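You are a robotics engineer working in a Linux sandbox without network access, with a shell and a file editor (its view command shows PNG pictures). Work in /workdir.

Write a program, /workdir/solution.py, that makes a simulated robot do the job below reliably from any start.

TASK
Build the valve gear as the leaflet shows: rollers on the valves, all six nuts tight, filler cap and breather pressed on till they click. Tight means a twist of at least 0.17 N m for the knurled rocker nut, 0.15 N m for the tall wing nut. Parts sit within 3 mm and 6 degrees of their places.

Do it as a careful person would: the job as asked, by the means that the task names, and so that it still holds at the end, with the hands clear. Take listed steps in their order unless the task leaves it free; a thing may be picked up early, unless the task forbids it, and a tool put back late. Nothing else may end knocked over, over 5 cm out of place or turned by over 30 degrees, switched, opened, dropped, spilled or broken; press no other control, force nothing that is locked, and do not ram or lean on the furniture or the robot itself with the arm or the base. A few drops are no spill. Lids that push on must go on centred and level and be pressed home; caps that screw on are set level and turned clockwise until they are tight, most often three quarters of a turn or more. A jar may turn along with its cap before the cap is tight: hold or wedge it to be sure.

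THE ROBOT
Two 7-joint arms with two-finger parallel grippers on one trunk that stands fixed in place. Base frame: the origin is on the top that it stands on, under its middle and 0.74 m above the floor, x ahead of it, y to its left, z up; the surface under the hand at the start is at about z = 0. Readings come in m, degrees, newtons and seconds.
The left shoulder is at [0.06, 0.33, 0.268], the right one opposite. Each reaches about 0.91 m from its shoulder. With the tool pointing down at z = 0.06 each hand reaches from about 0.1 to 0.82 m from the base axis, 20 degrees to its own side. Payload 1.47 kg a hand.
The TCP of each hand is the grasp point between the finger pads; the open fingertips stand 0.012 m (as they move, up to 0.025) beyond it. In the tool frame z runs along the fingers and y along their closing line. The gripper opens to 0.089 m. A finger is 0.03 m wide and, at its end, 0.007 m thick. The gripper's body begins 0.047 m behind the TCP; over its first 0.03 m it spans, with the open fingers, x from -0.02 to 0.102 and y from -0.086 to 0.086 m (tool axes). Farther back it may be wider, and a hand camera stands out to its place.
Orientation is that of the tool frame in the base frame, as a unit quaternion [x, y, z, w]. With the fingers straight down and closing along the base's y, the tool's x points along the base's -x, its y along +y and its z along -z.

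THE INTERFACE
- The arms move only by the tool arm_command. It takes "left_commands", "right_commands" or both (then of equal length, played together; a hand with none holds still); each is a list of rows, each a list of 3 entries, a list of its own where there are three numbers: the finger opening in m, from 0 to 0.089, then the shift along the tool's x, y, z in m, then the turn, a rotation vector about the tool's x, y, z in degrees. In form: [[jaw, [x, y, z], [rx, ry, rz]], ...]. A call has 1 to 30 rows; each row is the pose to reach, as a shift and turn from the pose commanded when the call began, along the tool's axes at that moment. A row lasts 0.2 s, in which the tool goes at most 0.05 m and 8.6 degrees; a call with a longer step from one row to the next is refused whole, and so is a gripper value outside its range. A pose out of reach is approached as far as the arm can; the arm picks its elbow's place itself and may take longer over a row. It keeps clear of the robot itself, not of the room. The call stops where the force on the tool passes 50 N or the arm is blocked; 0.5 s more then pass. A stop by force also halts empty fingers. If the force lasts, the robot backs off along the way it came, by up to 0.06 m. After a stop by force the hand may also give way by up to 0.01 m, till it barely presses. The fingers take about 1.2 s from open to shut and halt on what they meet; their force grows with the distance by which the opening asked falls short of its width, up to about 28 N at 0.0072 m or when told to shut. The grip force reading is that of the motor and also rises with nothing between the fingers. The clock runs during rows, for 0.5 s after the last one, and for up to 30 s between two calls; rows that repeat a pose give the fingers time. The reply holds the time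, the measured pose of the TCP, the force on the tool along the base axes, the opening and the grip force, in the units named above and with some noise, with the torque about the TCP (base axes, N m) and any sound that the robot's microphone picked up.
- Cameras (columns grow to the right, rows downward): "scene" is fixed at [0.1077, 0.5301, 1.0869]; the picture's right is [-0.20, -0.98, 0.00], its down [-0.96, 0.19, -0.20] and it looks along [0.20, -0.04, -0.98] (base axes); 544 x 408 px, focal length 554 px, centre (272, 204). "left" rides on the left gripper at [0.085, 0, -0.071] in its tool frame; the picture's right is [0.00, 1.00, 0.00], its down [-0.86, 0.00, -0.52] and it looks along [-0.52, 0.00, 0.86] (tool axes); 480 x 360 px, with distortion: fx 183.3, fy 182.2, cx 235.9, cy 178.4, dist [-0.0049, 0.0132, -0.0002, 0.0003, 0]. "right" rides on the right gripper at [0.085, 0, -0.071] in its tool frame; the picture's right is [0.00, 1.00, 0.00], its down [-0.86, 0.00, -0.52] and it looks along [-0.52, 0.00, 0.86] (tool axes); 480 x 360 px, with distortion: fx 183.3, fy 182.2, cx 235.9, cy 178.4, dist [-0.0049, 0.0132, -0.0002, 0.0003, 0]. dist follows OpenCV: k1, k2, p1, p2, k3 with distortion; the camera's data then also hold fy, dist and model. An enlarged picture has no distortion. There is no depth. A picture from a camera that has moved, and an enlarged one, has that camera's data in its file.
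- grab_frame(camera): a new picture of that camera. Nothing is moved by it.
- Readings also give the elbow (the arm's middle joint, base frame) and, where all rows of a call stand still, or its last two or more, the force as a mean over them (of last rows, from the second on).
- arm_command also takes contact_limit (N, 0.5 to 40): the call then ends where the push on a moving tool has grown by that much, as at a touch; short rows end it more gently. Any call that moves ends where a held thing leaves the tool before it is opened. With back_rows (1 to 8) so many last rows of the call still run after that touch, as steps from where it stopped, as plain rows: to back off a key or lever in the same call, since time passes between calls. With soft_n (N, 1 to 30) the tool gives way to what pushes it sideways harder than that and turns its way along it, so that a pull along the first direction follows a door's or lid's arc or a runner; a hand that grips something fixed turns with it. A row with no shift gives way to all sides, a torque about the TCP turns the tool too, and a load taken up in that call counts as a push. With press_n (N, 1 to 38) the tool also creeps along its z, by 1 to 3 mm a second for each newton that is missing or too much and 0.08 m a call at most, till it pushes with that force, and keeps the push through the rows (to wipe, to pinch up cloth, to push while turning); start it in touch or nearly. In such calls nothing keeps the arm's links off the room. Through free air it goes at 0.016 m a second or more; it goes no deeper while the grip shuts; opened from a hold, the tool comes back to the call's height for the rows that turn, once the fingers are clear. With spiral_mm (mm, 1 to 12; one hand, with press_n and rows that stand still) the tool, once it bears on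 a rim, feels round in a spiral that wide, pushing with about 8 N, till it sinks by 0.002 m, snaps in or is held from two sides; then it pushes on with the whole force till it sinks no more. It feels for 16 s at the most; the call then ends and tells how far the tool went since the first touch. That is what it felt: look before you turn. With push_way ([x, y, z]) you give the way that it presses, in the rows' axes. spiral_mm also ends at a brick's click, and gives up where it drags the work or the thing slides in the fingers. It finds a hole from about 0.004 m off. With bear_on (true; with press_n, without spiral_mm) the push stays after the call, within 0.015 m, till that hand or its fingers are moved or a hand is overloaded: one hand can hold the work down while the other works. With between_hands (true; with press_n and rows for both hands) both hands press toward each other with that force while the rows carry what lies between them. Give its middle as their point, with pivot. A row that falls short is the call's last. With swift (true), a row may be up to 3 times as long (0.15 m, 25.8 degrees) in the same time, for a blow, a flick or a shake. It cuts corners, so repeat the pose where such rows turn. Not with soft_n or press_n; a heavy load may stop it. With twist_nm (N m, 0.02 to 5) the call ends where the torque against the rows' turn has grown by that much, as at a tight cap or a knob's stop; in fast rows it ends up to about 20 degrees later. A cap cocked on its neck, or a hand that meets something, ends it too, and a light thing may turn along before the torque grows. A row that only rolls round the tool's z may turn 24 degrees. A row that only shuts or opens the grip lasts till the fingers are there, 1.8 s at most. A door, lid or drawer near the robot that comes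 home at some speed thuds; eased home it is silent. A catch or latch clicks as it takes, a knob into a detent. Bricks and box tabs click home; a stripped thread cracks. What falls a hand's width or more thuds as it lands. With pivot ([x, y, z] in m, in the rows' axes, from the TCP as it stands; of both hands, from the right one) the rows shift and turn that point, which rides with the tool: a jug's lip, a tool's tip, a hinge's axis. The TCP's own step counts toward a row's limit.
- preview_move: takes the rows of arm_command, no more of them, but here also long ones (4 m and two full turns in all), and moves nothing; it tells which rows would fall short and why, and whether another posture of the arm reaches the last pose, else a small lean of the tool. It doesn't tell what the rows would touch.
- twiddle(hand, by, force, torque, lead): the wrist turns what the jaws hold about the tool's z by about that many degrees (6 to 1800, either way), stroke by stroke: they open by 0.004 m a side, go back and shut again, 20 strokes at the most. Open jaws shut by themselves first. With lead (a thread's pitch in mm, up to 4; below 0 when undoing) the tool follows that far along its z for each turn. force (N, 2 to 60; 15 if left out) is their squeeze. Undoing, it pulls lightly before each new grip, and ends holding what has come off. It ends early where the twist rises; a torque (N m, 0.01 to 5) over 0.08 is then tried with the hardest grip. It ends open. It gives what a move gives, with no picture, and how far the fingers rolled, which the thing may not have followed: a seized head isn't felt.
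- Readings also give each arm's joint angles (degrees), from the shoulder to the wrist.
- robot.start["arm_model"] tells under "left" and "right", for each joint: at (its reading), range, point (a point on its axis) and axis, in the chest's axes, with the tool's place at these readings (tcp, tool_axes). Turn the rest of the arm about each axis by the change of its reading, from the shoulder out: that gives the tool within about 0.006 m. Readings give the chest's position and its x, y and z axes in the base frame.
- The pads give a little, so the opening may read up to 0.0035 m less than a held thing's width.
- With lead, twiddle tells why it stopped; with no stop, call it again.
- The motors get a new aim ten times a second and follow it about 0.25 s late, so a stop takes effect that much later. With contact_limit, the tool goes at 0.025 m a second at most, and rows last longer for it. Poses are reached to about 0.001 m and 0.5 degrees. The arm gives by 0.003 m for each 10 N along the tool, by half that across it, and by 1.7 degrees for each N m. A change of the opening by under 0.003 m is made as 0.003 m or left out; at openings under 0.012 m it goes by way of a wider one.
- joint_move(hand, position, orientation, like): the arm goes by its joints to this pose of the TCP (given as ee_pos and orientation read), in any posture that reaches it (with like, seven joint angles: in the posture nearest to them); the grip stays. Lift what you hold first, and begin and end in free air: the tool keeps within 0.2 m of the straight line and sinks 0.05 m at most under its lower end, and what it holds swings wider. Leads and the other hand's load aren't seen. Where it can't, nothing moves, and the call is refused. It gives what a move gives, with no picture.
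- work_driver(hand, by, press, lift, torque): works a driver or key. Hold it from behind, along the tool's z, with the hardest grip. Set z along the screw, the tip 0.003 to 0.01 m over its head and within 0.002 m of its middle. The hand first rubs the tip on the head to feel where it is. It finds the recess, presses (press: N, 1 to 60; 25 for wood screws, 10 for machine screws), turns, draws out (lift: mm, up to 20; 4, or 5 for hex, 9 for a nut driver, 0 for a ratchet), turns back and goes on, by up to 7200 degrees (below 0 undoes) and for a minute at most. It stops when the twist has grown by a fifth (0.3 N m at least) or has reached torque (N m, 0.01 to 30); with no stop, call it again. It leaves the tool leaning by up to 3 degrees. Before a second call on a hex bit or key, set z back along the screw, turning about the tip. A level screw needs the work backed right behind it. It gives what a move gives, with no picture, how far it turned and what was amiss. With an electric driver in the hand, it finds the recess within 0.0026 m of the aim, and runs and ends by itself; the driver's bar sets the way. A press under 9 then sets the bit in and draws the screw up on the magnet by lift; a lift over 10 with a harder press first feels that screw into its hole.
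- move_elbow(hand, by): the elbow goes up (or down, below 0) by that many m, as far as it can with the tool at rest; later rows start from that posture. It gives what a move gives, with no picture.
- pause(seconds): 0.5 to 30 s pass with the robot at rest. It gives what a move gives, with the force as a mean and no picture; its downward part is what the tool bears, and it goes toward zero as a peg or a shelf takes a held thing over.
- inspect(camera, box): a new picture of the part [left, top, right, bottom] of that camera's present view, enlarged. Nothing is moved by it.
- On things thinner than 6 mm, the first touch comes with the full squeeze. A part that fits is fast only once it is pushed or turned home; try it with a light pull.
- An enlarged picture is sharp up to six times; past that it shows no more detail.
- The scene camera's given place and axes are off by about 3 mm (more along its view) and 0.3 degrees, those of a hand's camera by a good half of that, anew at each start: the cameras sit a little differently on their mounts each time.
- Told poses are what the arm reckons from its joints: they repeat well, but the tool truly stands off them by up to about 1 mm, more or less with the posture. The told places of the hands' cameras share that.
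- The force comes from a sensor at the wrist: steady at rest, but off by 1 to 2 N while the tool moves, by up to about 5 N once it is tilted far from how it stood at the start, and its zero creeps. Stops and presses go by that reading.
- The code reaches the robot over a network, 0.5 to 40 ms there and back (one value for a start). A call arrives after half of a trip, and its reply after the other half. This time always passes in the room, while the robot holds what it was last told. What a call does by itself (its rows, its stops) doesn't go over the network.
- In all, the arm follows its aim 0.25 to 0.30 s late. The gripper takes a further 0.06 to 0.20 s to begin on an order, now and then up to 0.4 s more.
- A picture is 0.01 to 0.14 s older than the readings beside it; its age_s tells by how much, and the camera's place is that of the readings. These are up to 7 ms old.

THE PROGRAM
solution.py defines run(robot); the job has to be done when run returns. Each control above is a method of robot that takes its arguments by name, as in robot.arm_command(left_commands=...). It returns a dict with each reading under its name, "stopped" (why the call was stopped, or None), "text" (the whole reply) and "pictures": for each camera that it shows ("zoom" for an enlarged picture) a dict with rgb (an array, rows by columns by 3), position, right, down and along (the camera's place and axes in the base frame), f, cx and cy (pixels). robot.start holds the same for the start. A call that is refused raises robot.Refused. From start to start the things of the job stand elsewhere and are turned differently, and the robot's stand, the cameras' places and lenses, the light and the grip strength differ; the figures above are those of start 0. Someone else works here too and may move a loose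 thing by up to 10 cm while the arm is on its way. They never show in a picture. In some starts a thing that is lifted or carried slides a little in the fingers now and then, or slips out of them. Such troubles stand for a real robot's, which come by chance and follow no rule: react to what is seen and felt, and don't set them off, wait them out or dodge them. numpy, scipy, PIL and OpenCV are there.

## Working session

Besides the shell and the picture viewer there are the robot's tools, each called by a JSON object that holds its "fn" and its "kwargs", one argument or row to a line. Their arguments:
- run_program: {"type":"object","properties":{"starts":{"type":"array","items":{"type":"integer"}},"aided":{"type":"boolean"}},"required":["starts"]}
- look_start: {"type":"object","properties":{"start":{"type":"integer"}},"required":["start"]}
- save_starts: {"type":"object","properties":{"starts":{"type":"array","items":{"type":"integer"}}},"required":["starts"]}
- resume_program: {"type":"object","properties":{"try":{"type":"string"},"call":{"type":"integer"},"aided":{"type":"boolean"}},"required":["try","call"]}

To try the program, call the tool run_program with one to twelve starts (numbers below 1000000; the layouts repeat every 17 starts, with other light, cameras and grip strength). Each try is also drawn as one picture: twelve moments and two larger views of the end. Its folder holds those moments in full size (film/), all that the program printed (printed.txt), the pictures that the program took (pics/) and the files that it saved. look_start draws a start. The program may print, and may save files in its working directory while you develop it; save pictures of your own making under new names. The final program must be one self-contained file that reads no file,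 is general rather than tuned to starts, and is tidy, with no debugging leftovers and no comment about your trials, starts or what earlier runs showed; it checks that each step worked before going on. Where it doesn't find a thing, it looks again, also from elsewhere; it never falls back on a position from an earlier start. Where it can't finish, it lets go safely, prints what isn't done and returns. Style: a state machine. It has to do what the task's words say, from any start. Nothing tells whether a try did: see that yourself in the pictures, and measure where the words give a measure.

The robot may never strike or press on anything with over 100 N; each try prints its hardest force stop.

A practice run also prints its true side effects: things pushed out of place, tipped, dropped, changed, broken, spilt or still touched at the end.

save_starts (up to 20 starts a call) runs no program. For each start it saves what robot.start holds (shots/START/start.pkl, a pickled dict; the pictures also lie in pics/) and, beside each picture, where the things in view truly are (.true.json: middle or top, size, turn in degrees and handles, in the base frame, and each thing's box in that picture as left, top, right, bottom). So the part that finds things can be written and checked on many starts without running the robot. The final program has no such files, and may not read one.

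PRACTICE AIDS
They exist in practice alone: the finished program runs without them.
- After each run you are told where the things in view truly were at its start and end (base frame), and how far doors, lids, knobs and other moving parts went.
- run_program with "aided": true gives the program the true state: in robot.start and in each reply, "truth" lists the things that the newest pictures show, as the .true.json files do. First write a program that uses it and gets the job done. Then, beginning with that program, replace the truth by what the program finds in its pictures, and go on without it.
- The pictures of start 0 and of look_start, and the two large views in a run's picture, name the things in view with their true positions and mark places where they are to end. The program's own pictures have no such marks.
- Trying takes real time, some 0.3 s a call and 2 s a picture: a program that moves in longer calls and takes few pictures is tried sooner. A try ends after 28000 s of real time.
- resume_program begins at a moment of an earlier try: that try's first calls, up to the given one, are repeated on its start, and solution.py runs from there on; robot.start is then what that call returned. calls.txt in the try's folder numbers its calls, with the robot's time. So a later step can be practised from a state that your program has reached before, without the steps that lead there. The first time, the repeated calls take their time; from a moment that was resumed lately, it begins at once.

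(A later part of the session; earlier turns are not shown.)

```bash
cd /workdir && sed -n 1,175p runs/018_start10/log.txt | grep -v -e ' PLAN ' -e 'CHOOSE' | cut -c1-220
```

```text
0 cpu0 GET_READY 20 
  swing (387.6,51.3,335.9) yaw -179.9 tilt 0.1v [  45.    5.    5.   94.   -0.   82. -130.] -> (250.0,-600.0,360.0) yaw 150.0 tilt 0.0v [-55. -28.   0. 122.   0.  86. 155.] 31
station <(289.0,493.7,0.2) yaw 0.4 tilt 0.0 m6107 e0.49 t0.81>
   spot 8 [267. 189.] 262 cover <(425.4,386.3,-0.4) yaw 9.8 tilt 2.4 m1106 e0.57 t0.80> True
   spot 8 [369. 191.] 248 gasket <(449.5,683.1,7.1) yaw 0.5 tilt 1.1 m1343 e0.77 t0.98> True
  head view 11 (289.5,493.1,2.4) yaw 0.3 tilt 0.1
  head view 13 (291.1,493.1,1.8) yaw 0.2 tilt 0.1
  head view 16 (289.9,490.9,2.4) yaw 0.2 tilt 0.0
  head view 18 (287.7,490.6,1.0) yaw 0.2 tilt 0.2
calibrated (289.6,492.0,0.2) yaw 0.2 tilt 0.0 [-1.3 -0.8  1.7]
31 cpu6 SEARCH 20 
   spot 21 [158. 304.] 25 knurled nut <(217.1,681.2,-0.7) yaw 0.5 tilt 3.4 m105 e0.80 t0.85> True
   spot 21 [262. 295.] 30 knurled nut <(85.2,666.7,-0.4) yaw -0.5 tilt 4.1 m98 e0.78 t0.84> True
   spot 21 [ 92. 261.] 27 knurled nut <(288.2,629.0,-0.8) yaw -0.5 tilt 2.8 m109 e0.80 t0.88> True
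   spot 21 [160. 224.] 67 rocker <(202.6,579.6,-1.3) yaw 66.4 tilt 1.3 m202 e0.54 t0.91> True
   spot 21 [235. 217.] 61 pushrod guide <(118.4,573.1,-0.1) yaw 143.9 tilt 0.3 m224 e0.83 t1.00> True
   spot 21 [214. 107.] 69 pushrod guide <(137.6,464.3,-1.8) yaw 13.4 tilt 1.8 m241 e0.85 t0.99> True
   spot 21 [157. 304.] 27 knurled nut <(217.1,681.2,-0.7) yaw -2.4 tilt 3.3 m105 e0.80 t0.85> False
   spot 21 [ 93. 263.] 27 knurled nut <(288.3,628.9,-0.7) yaw 0.9 tilt 2.7 m109 e0.80 t0.88> False
   spot 24 [384. 163.] 67 filler cap <(254.9,271.5,22.4) yaw 0.4 tilt 0.8 m205 e0.72 t0.94> True
   spot 26 [333. 341.] 30 knurled nut <(254.9,824.6,-0.6) yaw -0.3 tilt 4.2 m103 e0.80 t0.82> True
   spot 26 [372. 282.] 62 rocker <(284.3,741.4,4.0) yaw 16.6 tilt 3.0 m155 e0.50 t0.86> True
   spot 26 [445. 285.] 27 knurled nut <(220.5,681.7,2.1) yaw -0.4 tilt 2.8 m97 e0.72 t0.86> False
   spot 26 [452. 208.] 27 knurled nut <(289.9,627.9,-0.1) yaw -5.0 tilt 2.1 m94 e0.71 t0.91> False
   spot 26 [478.  97.] 27 knurled nut <(363.8,551.0,14.3) yaw 0.4 tilt 2.4v m29 e0.70 t0.52> True
   spot 29 [243. 157.] 71 rocker <(117.4,780.3,18.8) yaw 166.7 tilt 2.6v m198 e0.67 t0.85> True
   spot 31 [282. 348.] 27 knurled nut <(288.0,627.4,0.0) yaw -0.2 tilt 3.9 m78 e0.76 t0.92> False
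   spot 34 [250. 352.] 27 knurled nut <(235.6,382.3,0.2) yaw 0.1 tilt 4.4 m7 e0.59 t0.18> False
  swing (202.3,240.5,243.2) yaw -130.9 tilt 21.6v [   2.  -46.   17.  149.   13.   98. -122.] -> (74.5,518.7,229.5) yaw -81.4 tilt 27.3v [ -48.  -37.  -25.  145.  -15.   97. -147.] 31
   spot 41 [235.  92.] 70 rocker <(369.9,831.6,-0.5) yaw -174.2 tilt 4.4 m284 e0.81 t0.98> True
known: shrod [327, 211, 39] 0.00; shrod [326, 251, 39] 0.00; shrod [326, 291, 39] 0.00; shrod [326, 331, 39] 0.00; g nut [255, 216, 61] 0.00; g nut [254, 326, 61] 0.00; cover [427, 387, 42] 0.45; asket [450, 683, 9] 0.76
66 cpu15 SEARCH 20 
  swing (-87.6,482.3,167.8) yaw 10.5 tilt 47.9v [ -74.  -48.  -77.  143.  -10.   88. -118.] -> (476.2,216.9,248.3) yaw -33.8 tilt 24.3v [ 20.   9.   2. 101. -12.  91. -11.] 31
   spot 55 [ 74. 340.] 43 breather <(374.6,681.2,28.1) yaw -108.7 tilt 83.8v m35 e0.31 t0.62> False
   spot 55 [ 86. 335.] 39 breather <(353.4,636.9,14.4) yaw 0.3 tilt 5.5 m35 e0.33 t0.61> False
   spot 55 [ 98. 330.] 42 breather <(360.4,634.8,12.5) yaw -109.4 tilt 88.0v m20 e0.31 t0.54> False
   spot 57 [400. 307.] 78 breather <(477.3,614.9,15.5) yaw 13.1 tilt 89.4 m-70 e0.14 t0.24> False
  swing (-108.3,212.5,222.1) yaw 13.9 tilt 29.7v [-121.  -70.  -58.  139.  -37.  120. -138.] -> (518.2,180.8,263.8) yaw 13.6 tilt 7.0v [ 18.   7.   0. 102.  -1.  78.  32.] 31
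known: shrod [327, 211, 39] 0.00; shrod [326, 251, 39] 0.00; shrod [326, 291, 39] 0.00; shrod [326, 331, 39] 0.00; g nut [255, 216, 61] 0.00; g nut [254, 326, 61] 0.00; cover [427, 387, 42] 0.45; asket [450, 683, 9] 0.76
109 cpu17 MEASURE 20 pushrod
  examined pushrod [76, 78] <(324.8,211.4,3.7) yaw 15.1 tilt 0.2 m70 e0.63 t0.82> from (326.6,211.1,4.9) yaw 0.2 tilt 0.0
  plan seat (324.7,211.2,83.5) yaw 45.1 tilt 0.2v pitch 0 open 0.02 0.1
114 cpu18 PICK 20 pushrod
  pre-grasp 82 <(325.2,210.9,3.9) yaw 15.2 tilt 0.2 m45 e0.63 t0.78> [ 0.4 -0.5  0.2]
  gripped 0.0082 [-0.2 -0.1 -0.3] [ 0.1 -0.1 -0.4]
  true [ 0.9 -0.   0.3] yaw -15 tilt 0/0.2
  hold 89 <(324.8,210.9,59.2) yaw 15.3 tilt 0.2 m58 e0.63 t0.69> [-0.4 -0.1 -0. ] [-0.2 -0.1 -0. ] <(334.5,221.3,58.8) yaw 12.3 tilt 28.2 m68 e0.53 t0.69> [13.8 -0.4  0.5] [ 0.3 28.  -0.4]
126 cpu18 FIT 20 pushrod
  true [1.  0.6 0.7] yaw -15 tilt 0/0.1
  hold 94 <(314.6,432.4,54.7) yaw -29.9 tilt 0.3 m72 e0.56 t0.91> [-0.3 -0.   0. ] [ 0.2 -0.2  0. ] <(321.9,432.4,66.6) yaw -32.0 tilt 23.7 m79 e0.56 t0.73> [  7.    0.  -11.8] [ 0.3 23.8 -0.3]
  head <(288.9,492.1,-0.3) yaw 0.2 tilt 0.1 m1579 e0.57 t0.77> [-0.7  0.1 -0.5] error 0.8
  lowered 0 to -0.4 [-0.2 -0.3  0.2] [0.03, -0.01, 0.0] stopped in row 24 (left hand): the force on the tool changed by as much as was asked; the commanded pose now lies on the row's line, as far along as the tool got
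140 cpu18 FASTEN 20 pushrod
143 cpu19 CHECK 20 pushrod
  check 100 <(315.0,432.4,13.2) yaw -30.1 tilt 0.2 m43 e0.71 t0.95> [ 0.2  0.4 -1.6] [ 0.1 -0.2 -0.2]
143 cpu19 MEASURE 19 pushrod
  examined pushrod [102, 105] <(325.0,250.7,3.1) yaw 7.2 tilt 0.4 m68 e0.54 t0.92> from (326.5,251.1,4.9) yaw 0.2 tilt 0.0
  plan seat (325.5,250.5,82.8) yaw 82.2 tilt 0.4v pitch 0 open 0.02 0.1
149 cpu19 PICK 19 pushrod
  pre-grasp 108 <(324.8,251.6,3.2) yaw 7.3 tilt 0.3 m59 e0.70 t0.94> [-0.2  0.9  0.1]
  gripped 0.0082 [ 0.   0.  -0.1] [0.3 0.2 0.1]
  true [ 0.2 -0.6  1. ] yaw -7 tilt 0/0.3
  hold 115 <(325.6,250.8,58.5) yaw 7.3 tilt 0.1 m66 e0.61 t0.75> [-0.8  0.1 -0.1] [-0.4 -0.  -0. ] <(327.2,266.6,55.2) yaw 6.6 tilt 22.5 m94 e0.62 t0.83> [15.  -0.4  3.4] [ 0.2 22.4 -0.3]
159 cpu19 FIT 19 pushrod
  true [1.4 0.6 1.8] yaw -6 tilt 0/0.2
  hold 120 <(313.7,471.5,54.8) yaw -74.7 tilt 0.3 m66 e0.54 t0.89> [-0.8 -0.1 -0. ] [-0.1 -0.1  0. ] <(324.5,471.9,66.8) yaw -75.8 tilt 26.5 m88 e0.58 t0.79> [ 10.   -0.5 -12. ] [ 0.4 26.6 -0.4]
  head <(288.9,492.0,-0.6) yaw 0.2 tilt 0.1 m1945 e0.57 t0.77> [-0.6  0.  -0.8] error 0.6
  lowered 0 to -0.9 [-0.2 -0.2  0.2] [0.01, -0.03, -0.01] stopped in row 24 (left hand): the force on the tool changed by as much as was asked; the commanded pose now lies on the row's line, as far along as the tool got
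174 cpu19 FASTEN 19 pushrod
177 cpu19 CHECK 19 pushrod
  check 126 <(314.5,472.7,12.9) yaw -74.3 tilt 0.3 m44 e0.68 t0.98> [-0.2  0.6 -1.9] [-0.2  0.2  0.4]
177 cpu19 MEASURE 18 pushrod
  examined pushrod [128, 130] <(325.2,290.8,3.7) yaw -5.8 tilt 0.1 m109 e0.67 t0.92> from (326.3,291.1,4.8) yaw 0.2 tilt 0.0
  plan seat (325.3,290.8,83.5) yaw -5.8 tilt 0.1v pitch 0 open 0.02 0.2
182 cpu20 PICK 18 pushrod
  pre-grasp 133 <(325.7,290.9,3.7) yaw -5.8 tilt 0.1 m36 e0.42 t0.93> [ 0.5  0.1 -0. ]
  gripped 0.0082 [0.3 0.  0. ] [-0.1 -0.1 -0.3]
  true [-0.2 -0.3  1.3] yaw 6 tilt 0/0.2
  hold 140 <(325.6,291.2,59.2) yaw -5.8 tilt 0.2 m50 e0.52 t0.70> [-0.6 -0.  -0. ] [-0.  0. -0.] <(343.6,289.3,60.7) yaw -5.7 tilt 25.7 m71 e0.50 t0.76> [17.5 -0.  -1.6] [ 0.  25.8 -0. ]
193 cpu20 FIT 18 pushrod
  true [0.5 0.8 0.7] yaw 7 tilt 0/0.1
  hold 145 <(314.7,512.2,55.5) yaw 0.4 tilt 0.2 m72 e0.57 t0.96> [0.1 0.1 0.2] [-0.3 -0.1 -0. ] <(332.9,512.5,56.9) yaw 0.5 tilt 31.6 m95 e0.49 t0.96> [18.4 -0.2 -1.1] [ 0.2 31.6 -0.2]
  head <(289.2,492.1,-0.2) yaw 0.2 tilt 0.1 m1830 e0.56 t0.76> [-0.3  0.1 -0.4] error 0.5
  lowered 0 to -1.0 [ 0.2 -0.1  1.6] [0.01, -0.04, -0.01] None
207 cpu21 FASTEN 18 pushrod
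210 cpu21 CHECK 18 pushrod
  check 150 <(314.8,512.3,11.8) yaw 0.6 tilt 0.9 m43 e0.69 t0.95> [ 0.3  0.2 -2.9] [ 0.1 -0.9  0.2]
210 cpu21 MEASURE 17 pushrod
  examined pushrod [153, 155] <(324.8,330.6,3.8) yaw 6.7 tilt 0.1 m77 e0.63 t0.89> from (326.2,331.1,4.8) yaw 0.2 tilt 0.0
  plan seat (324.8,330.8,83.6) yaw 126.7 tilt 0.1v pitch 0 open 0.02 0.1
217 cpu21 PICK 17 pushrod
  pre-grasp 158 <(324.7,330.7,3.8) yaw 6.7 tilt 0.2 m49 e0.58 t0.95> [-0.1  0.1 -0. ]
  gripped 0.0082 [ 0.2 -0.2  0. ] [ 0.   0.2 -0.5]
  true [0.9 0.3 0.7] yaw -7 tilt 0/0.2
  hold 165 <(325.5,330.8,58.6) yaw 6.7 tilt 0.2 m67 e0.60 t0.80> [-0.1  0.5  0.2] [-0.4 -0.   0. ] <(313.1,346.8,63.9) yaw 11.6 tilt 35.1 m79 e0.54 t0.77> [20.1  0.1 -5.2] [ 0.2 35.2 -0.3]
227 cpu21 FIT 17 pushrod
  true [1.4 0.8 1.3] yaw -7 tilt 0/0.2
  hold 169 <(314.4,552.1,55.0) yaw 60.0 tilt 0.3 m53 e0.56 t0.88> [ 0.3 -0.2  0.2] [ 0.4 -0.   0. ] <(291.7,551.7,53.3) yaw 64.5 tilt 32.4 m55 e0.58 t0.86> [23.  -0.5  1.8] [ 0.6 32.5 -0.6]
  head <(289.3,491.6,0.1) yaw 0.3 tilt 0.2 m1316 e0.66 t0.94> [-0.2 -0.4 -0.1] error 0.6
  lowered 0 to -1.0 [ 0.1 -0.1  0.2] [0.01, 0.01, -0.02] None
241 cpu22 FASTEN 17 pushrod
245 cpu22 CHECK 17 pushrod
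  check 175 <(312.2,552.0,12.6) yaw 59.7 tilt 1.9 m25 e0.58 t1.00> [-2.2 -0.1 -2. ] [-0.1  1.9 -0.3]
245 cpu22 MEASURE 16 pushrod guide
  examined pushrod guide [177, 180] <(136.8,464.5,1.7) yaw 13.4 tilt 0.6 m445 e0.80 t0.97> from (137.6,464.3,-1.8) yaw 13.4 tilt 1.8
  preview (136.5,464.5,24.9) yaw 13.4 tilt 0.6v left hand would fall short: row 1 (row 1: joint 2, 4 at its end (1 is at the shoulder); short by 0.081 m and 80.0 degrees; another posture of the arm reaches the last pose)
  plan seat (136.5,464.5,24.9) yaw 13.4 tilt 0.6v pitch 0 open 0.07 1.5
251 cpu23 PICK 16 pushrod guide
  swing (208.4,391.1,94.5) yaw 133.8 tilt 30.3v [-21. -38.  30. 172.  -4.  64. 136.] -> (136.0,464.3,200.0) yaw 13.4 tilt 0.6v [-108.  -39.   27.  152. -161.  -65.   99.] 31
TROUBLE PICK joint_move was refused: it found no way there; nothing moved
257 cpu24 RECOVER 16 pushrod guide
257 cpu24 MEASURE 16 pushrod guide
  preview (136.5,464.5,24.9) yaw -166.6 tilt 0.6v left hand would fall short: row 1 (row 1: the arm would meet the robot's body; short by 0.103 m and 92.0 degrees; another posture of the arm reaches the last pose)
  plan seat (136.5,464.5,24.9) yaw -166.6 tilt 0.6v pitch 0 open 0.07 1.0
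257 cpu24 PICK 16 pushrod guide
  swing (220.5,515.1,196.2) yaw 14.6 tilt 20.8v [ -98.  -40.   26.  153. -146.  -49.  102.] -> (136.0,464.3,270.0) yaw -166.6 tilt 0.6v [-108.  -41.   23.  142. -164.  -77.  -80.] 31
  pre-grasp 192 <(137.0,465.2,0.7) yaw 13.5 tilt 0.7 m234 e0.91 t0.75> [ 0.3  0.7 -1. ]
  gripped 0.0581 [-0.3  0.   0.1] [ 0.9  1.3 -0.3]
  true [-0.5  0.5 -0.6] yaw 1 tilt 0/0.7
  hold 198 <(136.7,465.5,54.7) yaw 13.7 tilt 0.6 m80 e0.79 t0.25> [-0.1 -0.   0.9] [ 0.1  0.  -0.2] <(137.2,465.6,54.0) yaw 14.0 tilt 0.5 m85 e0.82 t0.24> [-0.7 -0.   1.6] [ 0.1  1.2 -0.5]
276 cpu24 FIT 16 pushrod guide
  swing (137.5,465.7,78.5) yaw -166.2 tilt 0.9v [ -98.  -19.   28.  162. -163.  -35.  -71.] -> (313.6,452.1,200.0) yaw 0.3 tilt 0.3v [-26. -37.   0. 154.  -0.  63. -25.] 31
TROUBLE FIT joint_move was refused: it found no way there; nothing moved
279 cpu25 RECOVER 16 pushrod guide
281 cpu25 FIT 16 pushrod guide
  swing (371.5,584.1,328.3) yaw -110.9 tilt 54.7v [ -84.  -38.   21.  143. -120.  -30.  -43.] -> (313.6,452.1,200.0) yaw 0.3 tilt 0.3v [-26. -37.   0. 154.  -0.  63. -25.] 31
TROUBLE FIT joint_move was refused: it found no way there; nothing moved
281 cpu25 RECOVER 16 pushrod guide
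283 cpu25 FIT 16 pushrod guide
  swing (371.4,583.9,368.1) yaw -110.9 tilt 54.8v [ -90.  -40.   24.  136. -124.  -38.  -36.] -> (313.6,452.1,200.0) yaw 0.3 tilt 0.3v [-26. -37.   0. 154.  -0.  63. -25.] 31
TROUBLE FIT joint_move was refused: it found no way there; nothing moved
283 cpu25 RECOVER 16 pushrod guide
285 cpu25 FIT 16 pushrod guide
  swing (371.9,583.9,407.7) yaw -110.9 tilt 54.8v [ -94.  -40.   26.  127. -128.  -44.  -30.] -> (313.6,452.1,200.0) yaw 0.3 tilt 0.3v [-26. -37.   0. 154.  -0.  63. -25.] 31
TROUBLE FIT joint_move was refused: it found no way there; nothing moved
285 cpu25 RECOVER 16 pushrod guide
287 cpu25 FIT 16 pushrod guide
  swing (371.6,584.0,447.8) yaw -110.9 tilt 54.8v [ -99.  -39.   27.  119. -130.  -51.  -27.] -> (313.6,452.1,200.0) yaw 0.3 tilt 0.3v [-26. -37.   0. 154.  -0.  63. -25.] 31
TROUBLE FIT joint_move was refused: it found no way there; nothing moved
287 cpu26 RECOVER 16 pushrod guide
289 cpu26 FIT 16 pushrod guide
  swing (372.4,583.5,487.8) yaw -110.9 tilt 54.7v [-102.  -36.   29.  109. -132.  -56.  -22.] -> (313.6,452.1,200.0) yaw 0.3 tilt 0.3v [-26. -37.   0. 154.  -0.  63. -25.] 31
TROUBLE FIT joint_move was refused: it found no way there; nothing moved
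291 cpu26 RECOVER 16 pushrod guide
293 cpu26 FIT 16 pushrod guide
  swing (453.7,601.3,627.9) yaw -49.7 tilt 86.9v [ -92.  -36.   26.  109. -107.  -29.   -3.] -> (313.6,452.1,200.0) yaw 0.3 tilt 0.3v [-26. -37.   0. 154.  -0.  63. -25.] 31
TROUBLE FIT joint_move was refused: it found no way there; nothing moved
293 cpu26 RECOVER 16 pushrod guide
295 cpu26 FIT 16 pushrod guide
  swing (453.2,601.5,667.7) yaw -49.8 tilt 86.7v [-103.  -34.   31.   96. -113.  -37.    9.] -> (315.8,452.1,200.0) yaw -179.7 tilt 0.3v [-26. -37.   0. 154.   0.  63. 155.] 31
TROUBLE FIT joint_move was refused: it found no way there; nothing moved
295 cpu26 RECOVER 16 pushrod guide
297 cpu26 FIT 16 pushrod guide
  swing (453.6,601.7,708.1) yaw -49.8 tilt 86.7v [-114.  -30.   36.   81. -118.  -44.   19.] -> (315.8,452.1,200.0) yaw -179.7 tilt 0.3v [-26. -37.   0. 154.   0.  63. 155.] 31
TROUBLE FIT joint_move was refused: it found no way there; nothing moved
297 cpu27 RECOVER 16 pushrod guide
299 cpu27 FIT 16 pushrod guide
  swing (453.1,602.2,748.0) yaw -49.8 tilt 86.7v [-128.  -25.   46.   63. -123.  -51.   29.] -> (315.8,452.1,200.0) yaw -179.7 tilt 0.3v [-26. -37.   0. 154.   0.  63. 155.] 31
TROUBLE FIT joint_move was refused: it found no way there; nothing moved
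302 cpu27 RECOVER 16 pushrod guide
304 cpu27 FIT 16 pushrod guide
  swing (483.2,583.2,849.1) yaw -62.0 tilt 71.6 [-150.  -38.   39.   64.  -78.  -48.   91.] -> (315.8,452.1,200.0) yaw -179.7 tilt 0.3v [-26. -37.   0. 154.   0.  63. 155.] 31
  true [0.9 0.4 0.6] yaw 1 tilt 0/0.1
```

```bash
cd /workdir && awk '$1>=245 && $1<=325' runs/018_start10/trace.txt | cut -c1-260; grep -n joint_move runs/018_start10/calls.txt | sed -n 4,30p | cut -c1-330
```

```text
247.0 162 l n8  (178.5,492.0,130.8) yaw 178.9 tilt 12.5v w0.0394 F[0.0, -0.2, -0.3] T[0.0, 0.0, -0.02] q[-48, -42, -13, 167, -2, 65, 122] 
250.6 166 l n14  (208.4,391.1,94.5) yaw 133.8 tilt 30.3v w0.0394 F[-0.7, 0.4, -0.7] T[-0.02, -0.05, -0.03] q[-21, -38, 30, 172, -4, 64, 136] 
253.2 170 l n4  (208.4,391.6,199.4) yaw 133.9 tilt 30.0v w0.0394 F[-0.9, 0.5, -0.9] T[-0.05, -0.06, -0.02] q[-20, -52, 24, 161, -6, 87, 127] 
255.1 172 l n0 joint_move [-52. -47.  25. 157. -63.  31. 117.] (365.4,587.0,338.8) yaw 121.3 tilt 66.9v w0.0394 F[-1.1, 1.5, -0.6] T[-0.02, -0.09, -0.21] q[-52, -46, 25, 157, -62, 32, 116] 
257.4 173 l n0 joint_move [ -99.  -40.   27.  153. -146.  -50.  102.] (220.5,515.1,196.2) yaw 14.6 tilt 20.8v w0.0394 F[-0.1, 0.1, 0.2] T[-0.03, -0.02, -0.02] q[-98, -40, 26, 153, -146, -49, 102] 
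259.1 176 l n3  (221.5,515.2,270.3) yaw 14.7 tilt 20.9v w0.0394 F[0.2, 0.1, -0.3] T[-0.01, 0.01, -0.02] q[-101, -42, 24, 142, -150, -62, 106] 
263.0 179 l n0 joint_move [-107.  -47.   24.  134. -162.  -75.  -55.] (160.2,497.4,323.3) yaw -145.9 tilt 15.9v w0.0394 F[-0.2, 0.2, -0.2] T[-0.03, -0.03, -0.02] q[-103, -46, 23, 134, -164, -74, -52] 
264.2 179 l n0 joint_move [-108.  -41.   23.  142. -164.  -77.  -80.] (136.2,464.1,270.5) yaw -166.8 tilt 0.4v w0.0394 F[-0.2, 0.0, -0.2] T[-0.02, -0.03, -0.01] q[-108, -41, 24, 142, -164, -77, -80] 
266.7 182 l n8  (136.8,465.2,69.4) yaw -166.7 tilt 0.8v w0.0697 F[-0.1, 0.1, -0.2] T[-0.02, -0.02, -0.01] q[-96, -16, 27, 162, -165, -33, -70] 
267.7 183 l n2  (136.6,465.7,48.8) yaw -166.2 tilt 0.9v w0.0697 F[0.2, -0.1, -0.5] T[0.0, 0.02, -0.02] q[-97, -11, 29, 163, -166, -27, -67] 
270.4 185 l n11 {'contact_limit': 5} (137.7,466.3,23.4) yaw -166.2 tilt 0.9v w0.0697 F[-0.1, 0.0, 0.0] T[0.0, -0.02, -0.02] q[-99, -4, 34, 163, -172, -20, -59] 
272.0 186 l n2  (137.7,466.4,23.6) yaw -166.2 tilt 0.9v w0.0581 F[-0.3, 0.0, 0.1] T[-0.01, -0.04, -0.01] q[-99, -4, 34, 163, -172, -20, -59] 
274.5 188 l n10 {'contact_limit': 12} (137.9,465.9,54.0) yaw -166.2 tilt 0.9v w0.0581 F[0.0, 0.1, -0.3] T[-0.01, 0.0, -0.02] q[-96, -12, 28, 162, -166, -29, -67] 
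275.5 189 l n2  (137.5,465.7,78.5) yaw -166.2 tilt 0.9v w0.0581 F[0.3, 0.2, -0.4] T[-0.04, 0.04, -0.02] q[-98, -19, 28, 162, -163, -35, -71] 
277.5 192 l n5  (137.8,465.0,200.2) yaw -166.3 tilt 0.9v w0.0581 F[-0.2, 0.0, -0.5] T[0.0, -0.03, -0.02] q[-95, -35, 20, 151, -166, -63, -71] 
279.3 194 l n0 joint_move [ -73.  -36.   14.  152. -110.  -21.  -57.] (371.8,584.8,288.0) yaw -110.8 tilt 54.6v w0.0581 F[-0.3, 1.1, 0.4] T[-0.16, 0.03, -0.15] q[-72, -35, 14, 152, -112, -20, -55] 
281.1 196 l n6  (371.5,584.1,328.3) yaw -110.9 tilt 54.7v w0.0581 F[-0.3, 1.3, 0.1] T[-0.14, -0.01, -0.16] q[-84, -38, 21, 143, -120, -30, -43] 
283.1 198 l n6  (371.4,583.9,368.1) yaw -110.9 tilt 54.8v w0.0581 F[-0.3, 1.2, 0.0] T[-0.13, -0.01, -0.15] q[-90, -40, 24, 136, -124, -38, -36] 
285.1 200 l n6  (371.9,583.9,407.7) yaw -110.9 tilt 54.8v w0.0581 F[-0.4, 0.8, 0.0] T[-0.1, -0.03, -0.13] q[-94, -40, 26, 127, -128, -44, -30] 
287.1 203 l n6  (371.6,584.0,447.8) yaw -110.9 tilt 54.8v w0.0581 F[-0.4, 1.3, -0.1] T[-0.13, -0.03, -0.17] q[-99, -39, 27, 119, -130, -51, -27] 
289.1 205 l n6  (372.4,583.5,487.8) yaw -110.9 tilt 54.7v w0.0581 F[-0.4, 1.0, 0.1] T[-0.13, -0.01, -0.14] q[-102, -36, 29, 109, -132, -56, -22] 
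290.8 207 l n0 joint_move [-79. -36.  20. 123. -93. -21. -23.] (454.3,601.5,588.0) yaw -49.7 tilt 86.8v w0.0581 F[-0.7, 2.5, 0.1] T[-0.05, 0.03, -0.36] q[-76, -36, 18, 123, -94, -19, -23] 
292.8 209 l n7  (453.7,601.3,627.9) yaw -49.7 tilt 86.9v w0.0581 F[-0.8, 2.6, 0.3] T[-0.08, 0.04, -0.38] q[-92, -36, 26, 109, -107, -29, -3] 
294.9 211 l n7  (453.2,601.5,667.7) yaw -49.8 tilt 86.7v w0.0581 F[-0.5, 2.3, -0.1] T[-0.04, 0.0, -0.33] q[-103, -34, 31, 96, -113, -37, 9] 
297.1 214 l n7  (453.6,601.7,708.1) yaw -49.8 tilt 86.7v w0.0581 F[-0.6, 2.2, 0.0] T[-0.05, 0.02, -0.32] q[-114, -30, 36, 81, -118, -44, 19] 
299.4 217 l n7  (453.1,602.2,748.0) yaw -49.8 tilt 86.7v w0.0581 F[-0.7, 2.1, -0.1] T[-0.04, 0.0, -0.33] q[-128, -25, 46, 63, -123, -51, 29] 
301.8 220 l n0 joint_move [-101.  -28.   34.   87.  -90.  -21.   62.] (483.1,583.0,810.1) yaw -62.0 tilt 71.5 w0.0581 F[-0.9, 3.1, -0.6] T[0.17, 0.0, -0.43] q[-146, -47, 35, 83, -67, -51, 79] 
303.8 222 l n7  (483.2,583.2,849.1) yaw -62.0 tilt 71.6 w0.0581 F[-0.7, 3.3, -0.4] T[0.17, 0.01, -0.43] q[-150, -38, 39, 64, -78, -48, 91] 
305.2 223 l n0 joint_move [-121.  -38.   30.   84.  -60.  -22.  106.] (392.6,569.8,930.0) yaw -136.7 tilt 53.0 w0.0581 F[-1.7, 4.9, -1.2] T[0.46, 0.08, -0.5] q[-118, -37, 30, 86, -55, -21, 99] 
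307.2 225 l n0 joint_move [-71. -37.  14. 121. -29.  22. 132.] (330.7,703.6,649.1) yaw 163.1 tilt 77.9v w0.0581 F[-0.9, 2.0, -0.5] T[-0.02, -0.04, -0.23] q[-72, -37, 14, 121, -27, 22, 131] 
309.3 228 l n0 joint_move [-46. -37.   6. 139. -13.  44. 144.] (362.8,620.1,380.5) yaw 173.2 tilt 36.9v w0.0581 F[-0.4, 0.8, 0.0] T[-0.12, -0.05, -0.08] q[-47, -37, 7, 139, -13, 44, 144] 
310.4 229 l n0 joint_move [-26. -37.   0. 154.   0.  63. 155.] (315.2,452.2,199.8) yaw -179.9 tilt 0.2v w0.0581 F[-0.2, 0.1, -0.7] T[-0.02, -0.01, -0.02] q[-27, -37, 1, 154, 1, 63, 154] 
312.6 231 l n4  (316.7,451.4,144.8) yaw -179.4 tilt 0.4v w0.0581 F[-0.4, 0.2, -0.7] T[-0.03, -0.05, -0.02] q[-27, -32, 2, 160, 1, 51, 154] 
313.5 232 l n2  (316.6,451.5,144.8) yaw -179.4 tilt 0.4v w0.0581 F[-0.3, 0.2, -0.6] T[-0.04, -0.04, -0.02] q[-27, -32, 2, 160, 1, 51, 154] 
316.1 235 l n10 {'contact_limit': 4} (316.2,452.6,113.2) yaw -179.4 tilt 0.4v w0.0581 F[-0.2, 0.1, 0.0] T[-0.03, -0.03, -0.02] q[-28, -27, 2, 163, 2, 44, 154] 
317.2 237 l n2  (315.3,452.4,113.2) yaw -179.4 tilt 0.4v w0.0581 F[-0.1, -0.1, 0.0] T[0.01, -0.01, -0.02] q[-28, -27, 2, 163, 2, 44, 154] 
322.4 243 l n23 {'contact_limit': 6} (315.9,452.6,73.4) yaw -179.9 tilt 0.1v w0.0581 F[-0.6, -0.3, 2.0] T[-0.01, -0.08, -0.02] q[-28, -19, 2, 165, 2, 34, 154] 
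323.5 244 l n2  (315.9,452.4,72.4) yaw -179.9 tilt 0.1v w0.066 F[-0.3, -0.1, 0.1] T[0.01, -0.05, -0.02] q[-28, -19, 2, 166, 2, 34, 154] 
27:27 59.5 s joint_move
28:28 61.3 s joint_move
38:38 75.4 s joint_move
39:39 76.7 s joint_move
40:40 77.9 s joint_move
41:41 79.6 s joint_move
50:50 96.5 s joint_move
51:51 98.7 s joint_move
52:52 100.9 s joint_move
53:53 102.2 s joint_move
54:54 104.2 s joint_move
153:153 255.1 s joint_move
154:154 257.4 s joint_move
157:157 263.0 s joint_move
158:158 264.2 s joint_move
168:168 279.3 s joint_move
174:174 290.8 s joint_move
179:179 301.8 s joint_move
181:181 305.2 s joint_move
182:182 307.2 s joint_move
183:183 309.3 s joint_move
184:184 310.4 s joint_move
230:230 380.2 s joint_move
231:231 382.0 s joint_move
255:255 419.6 s joint_move
256:256 421.7 s joint_move
318:318 518.5 s joint_move
```

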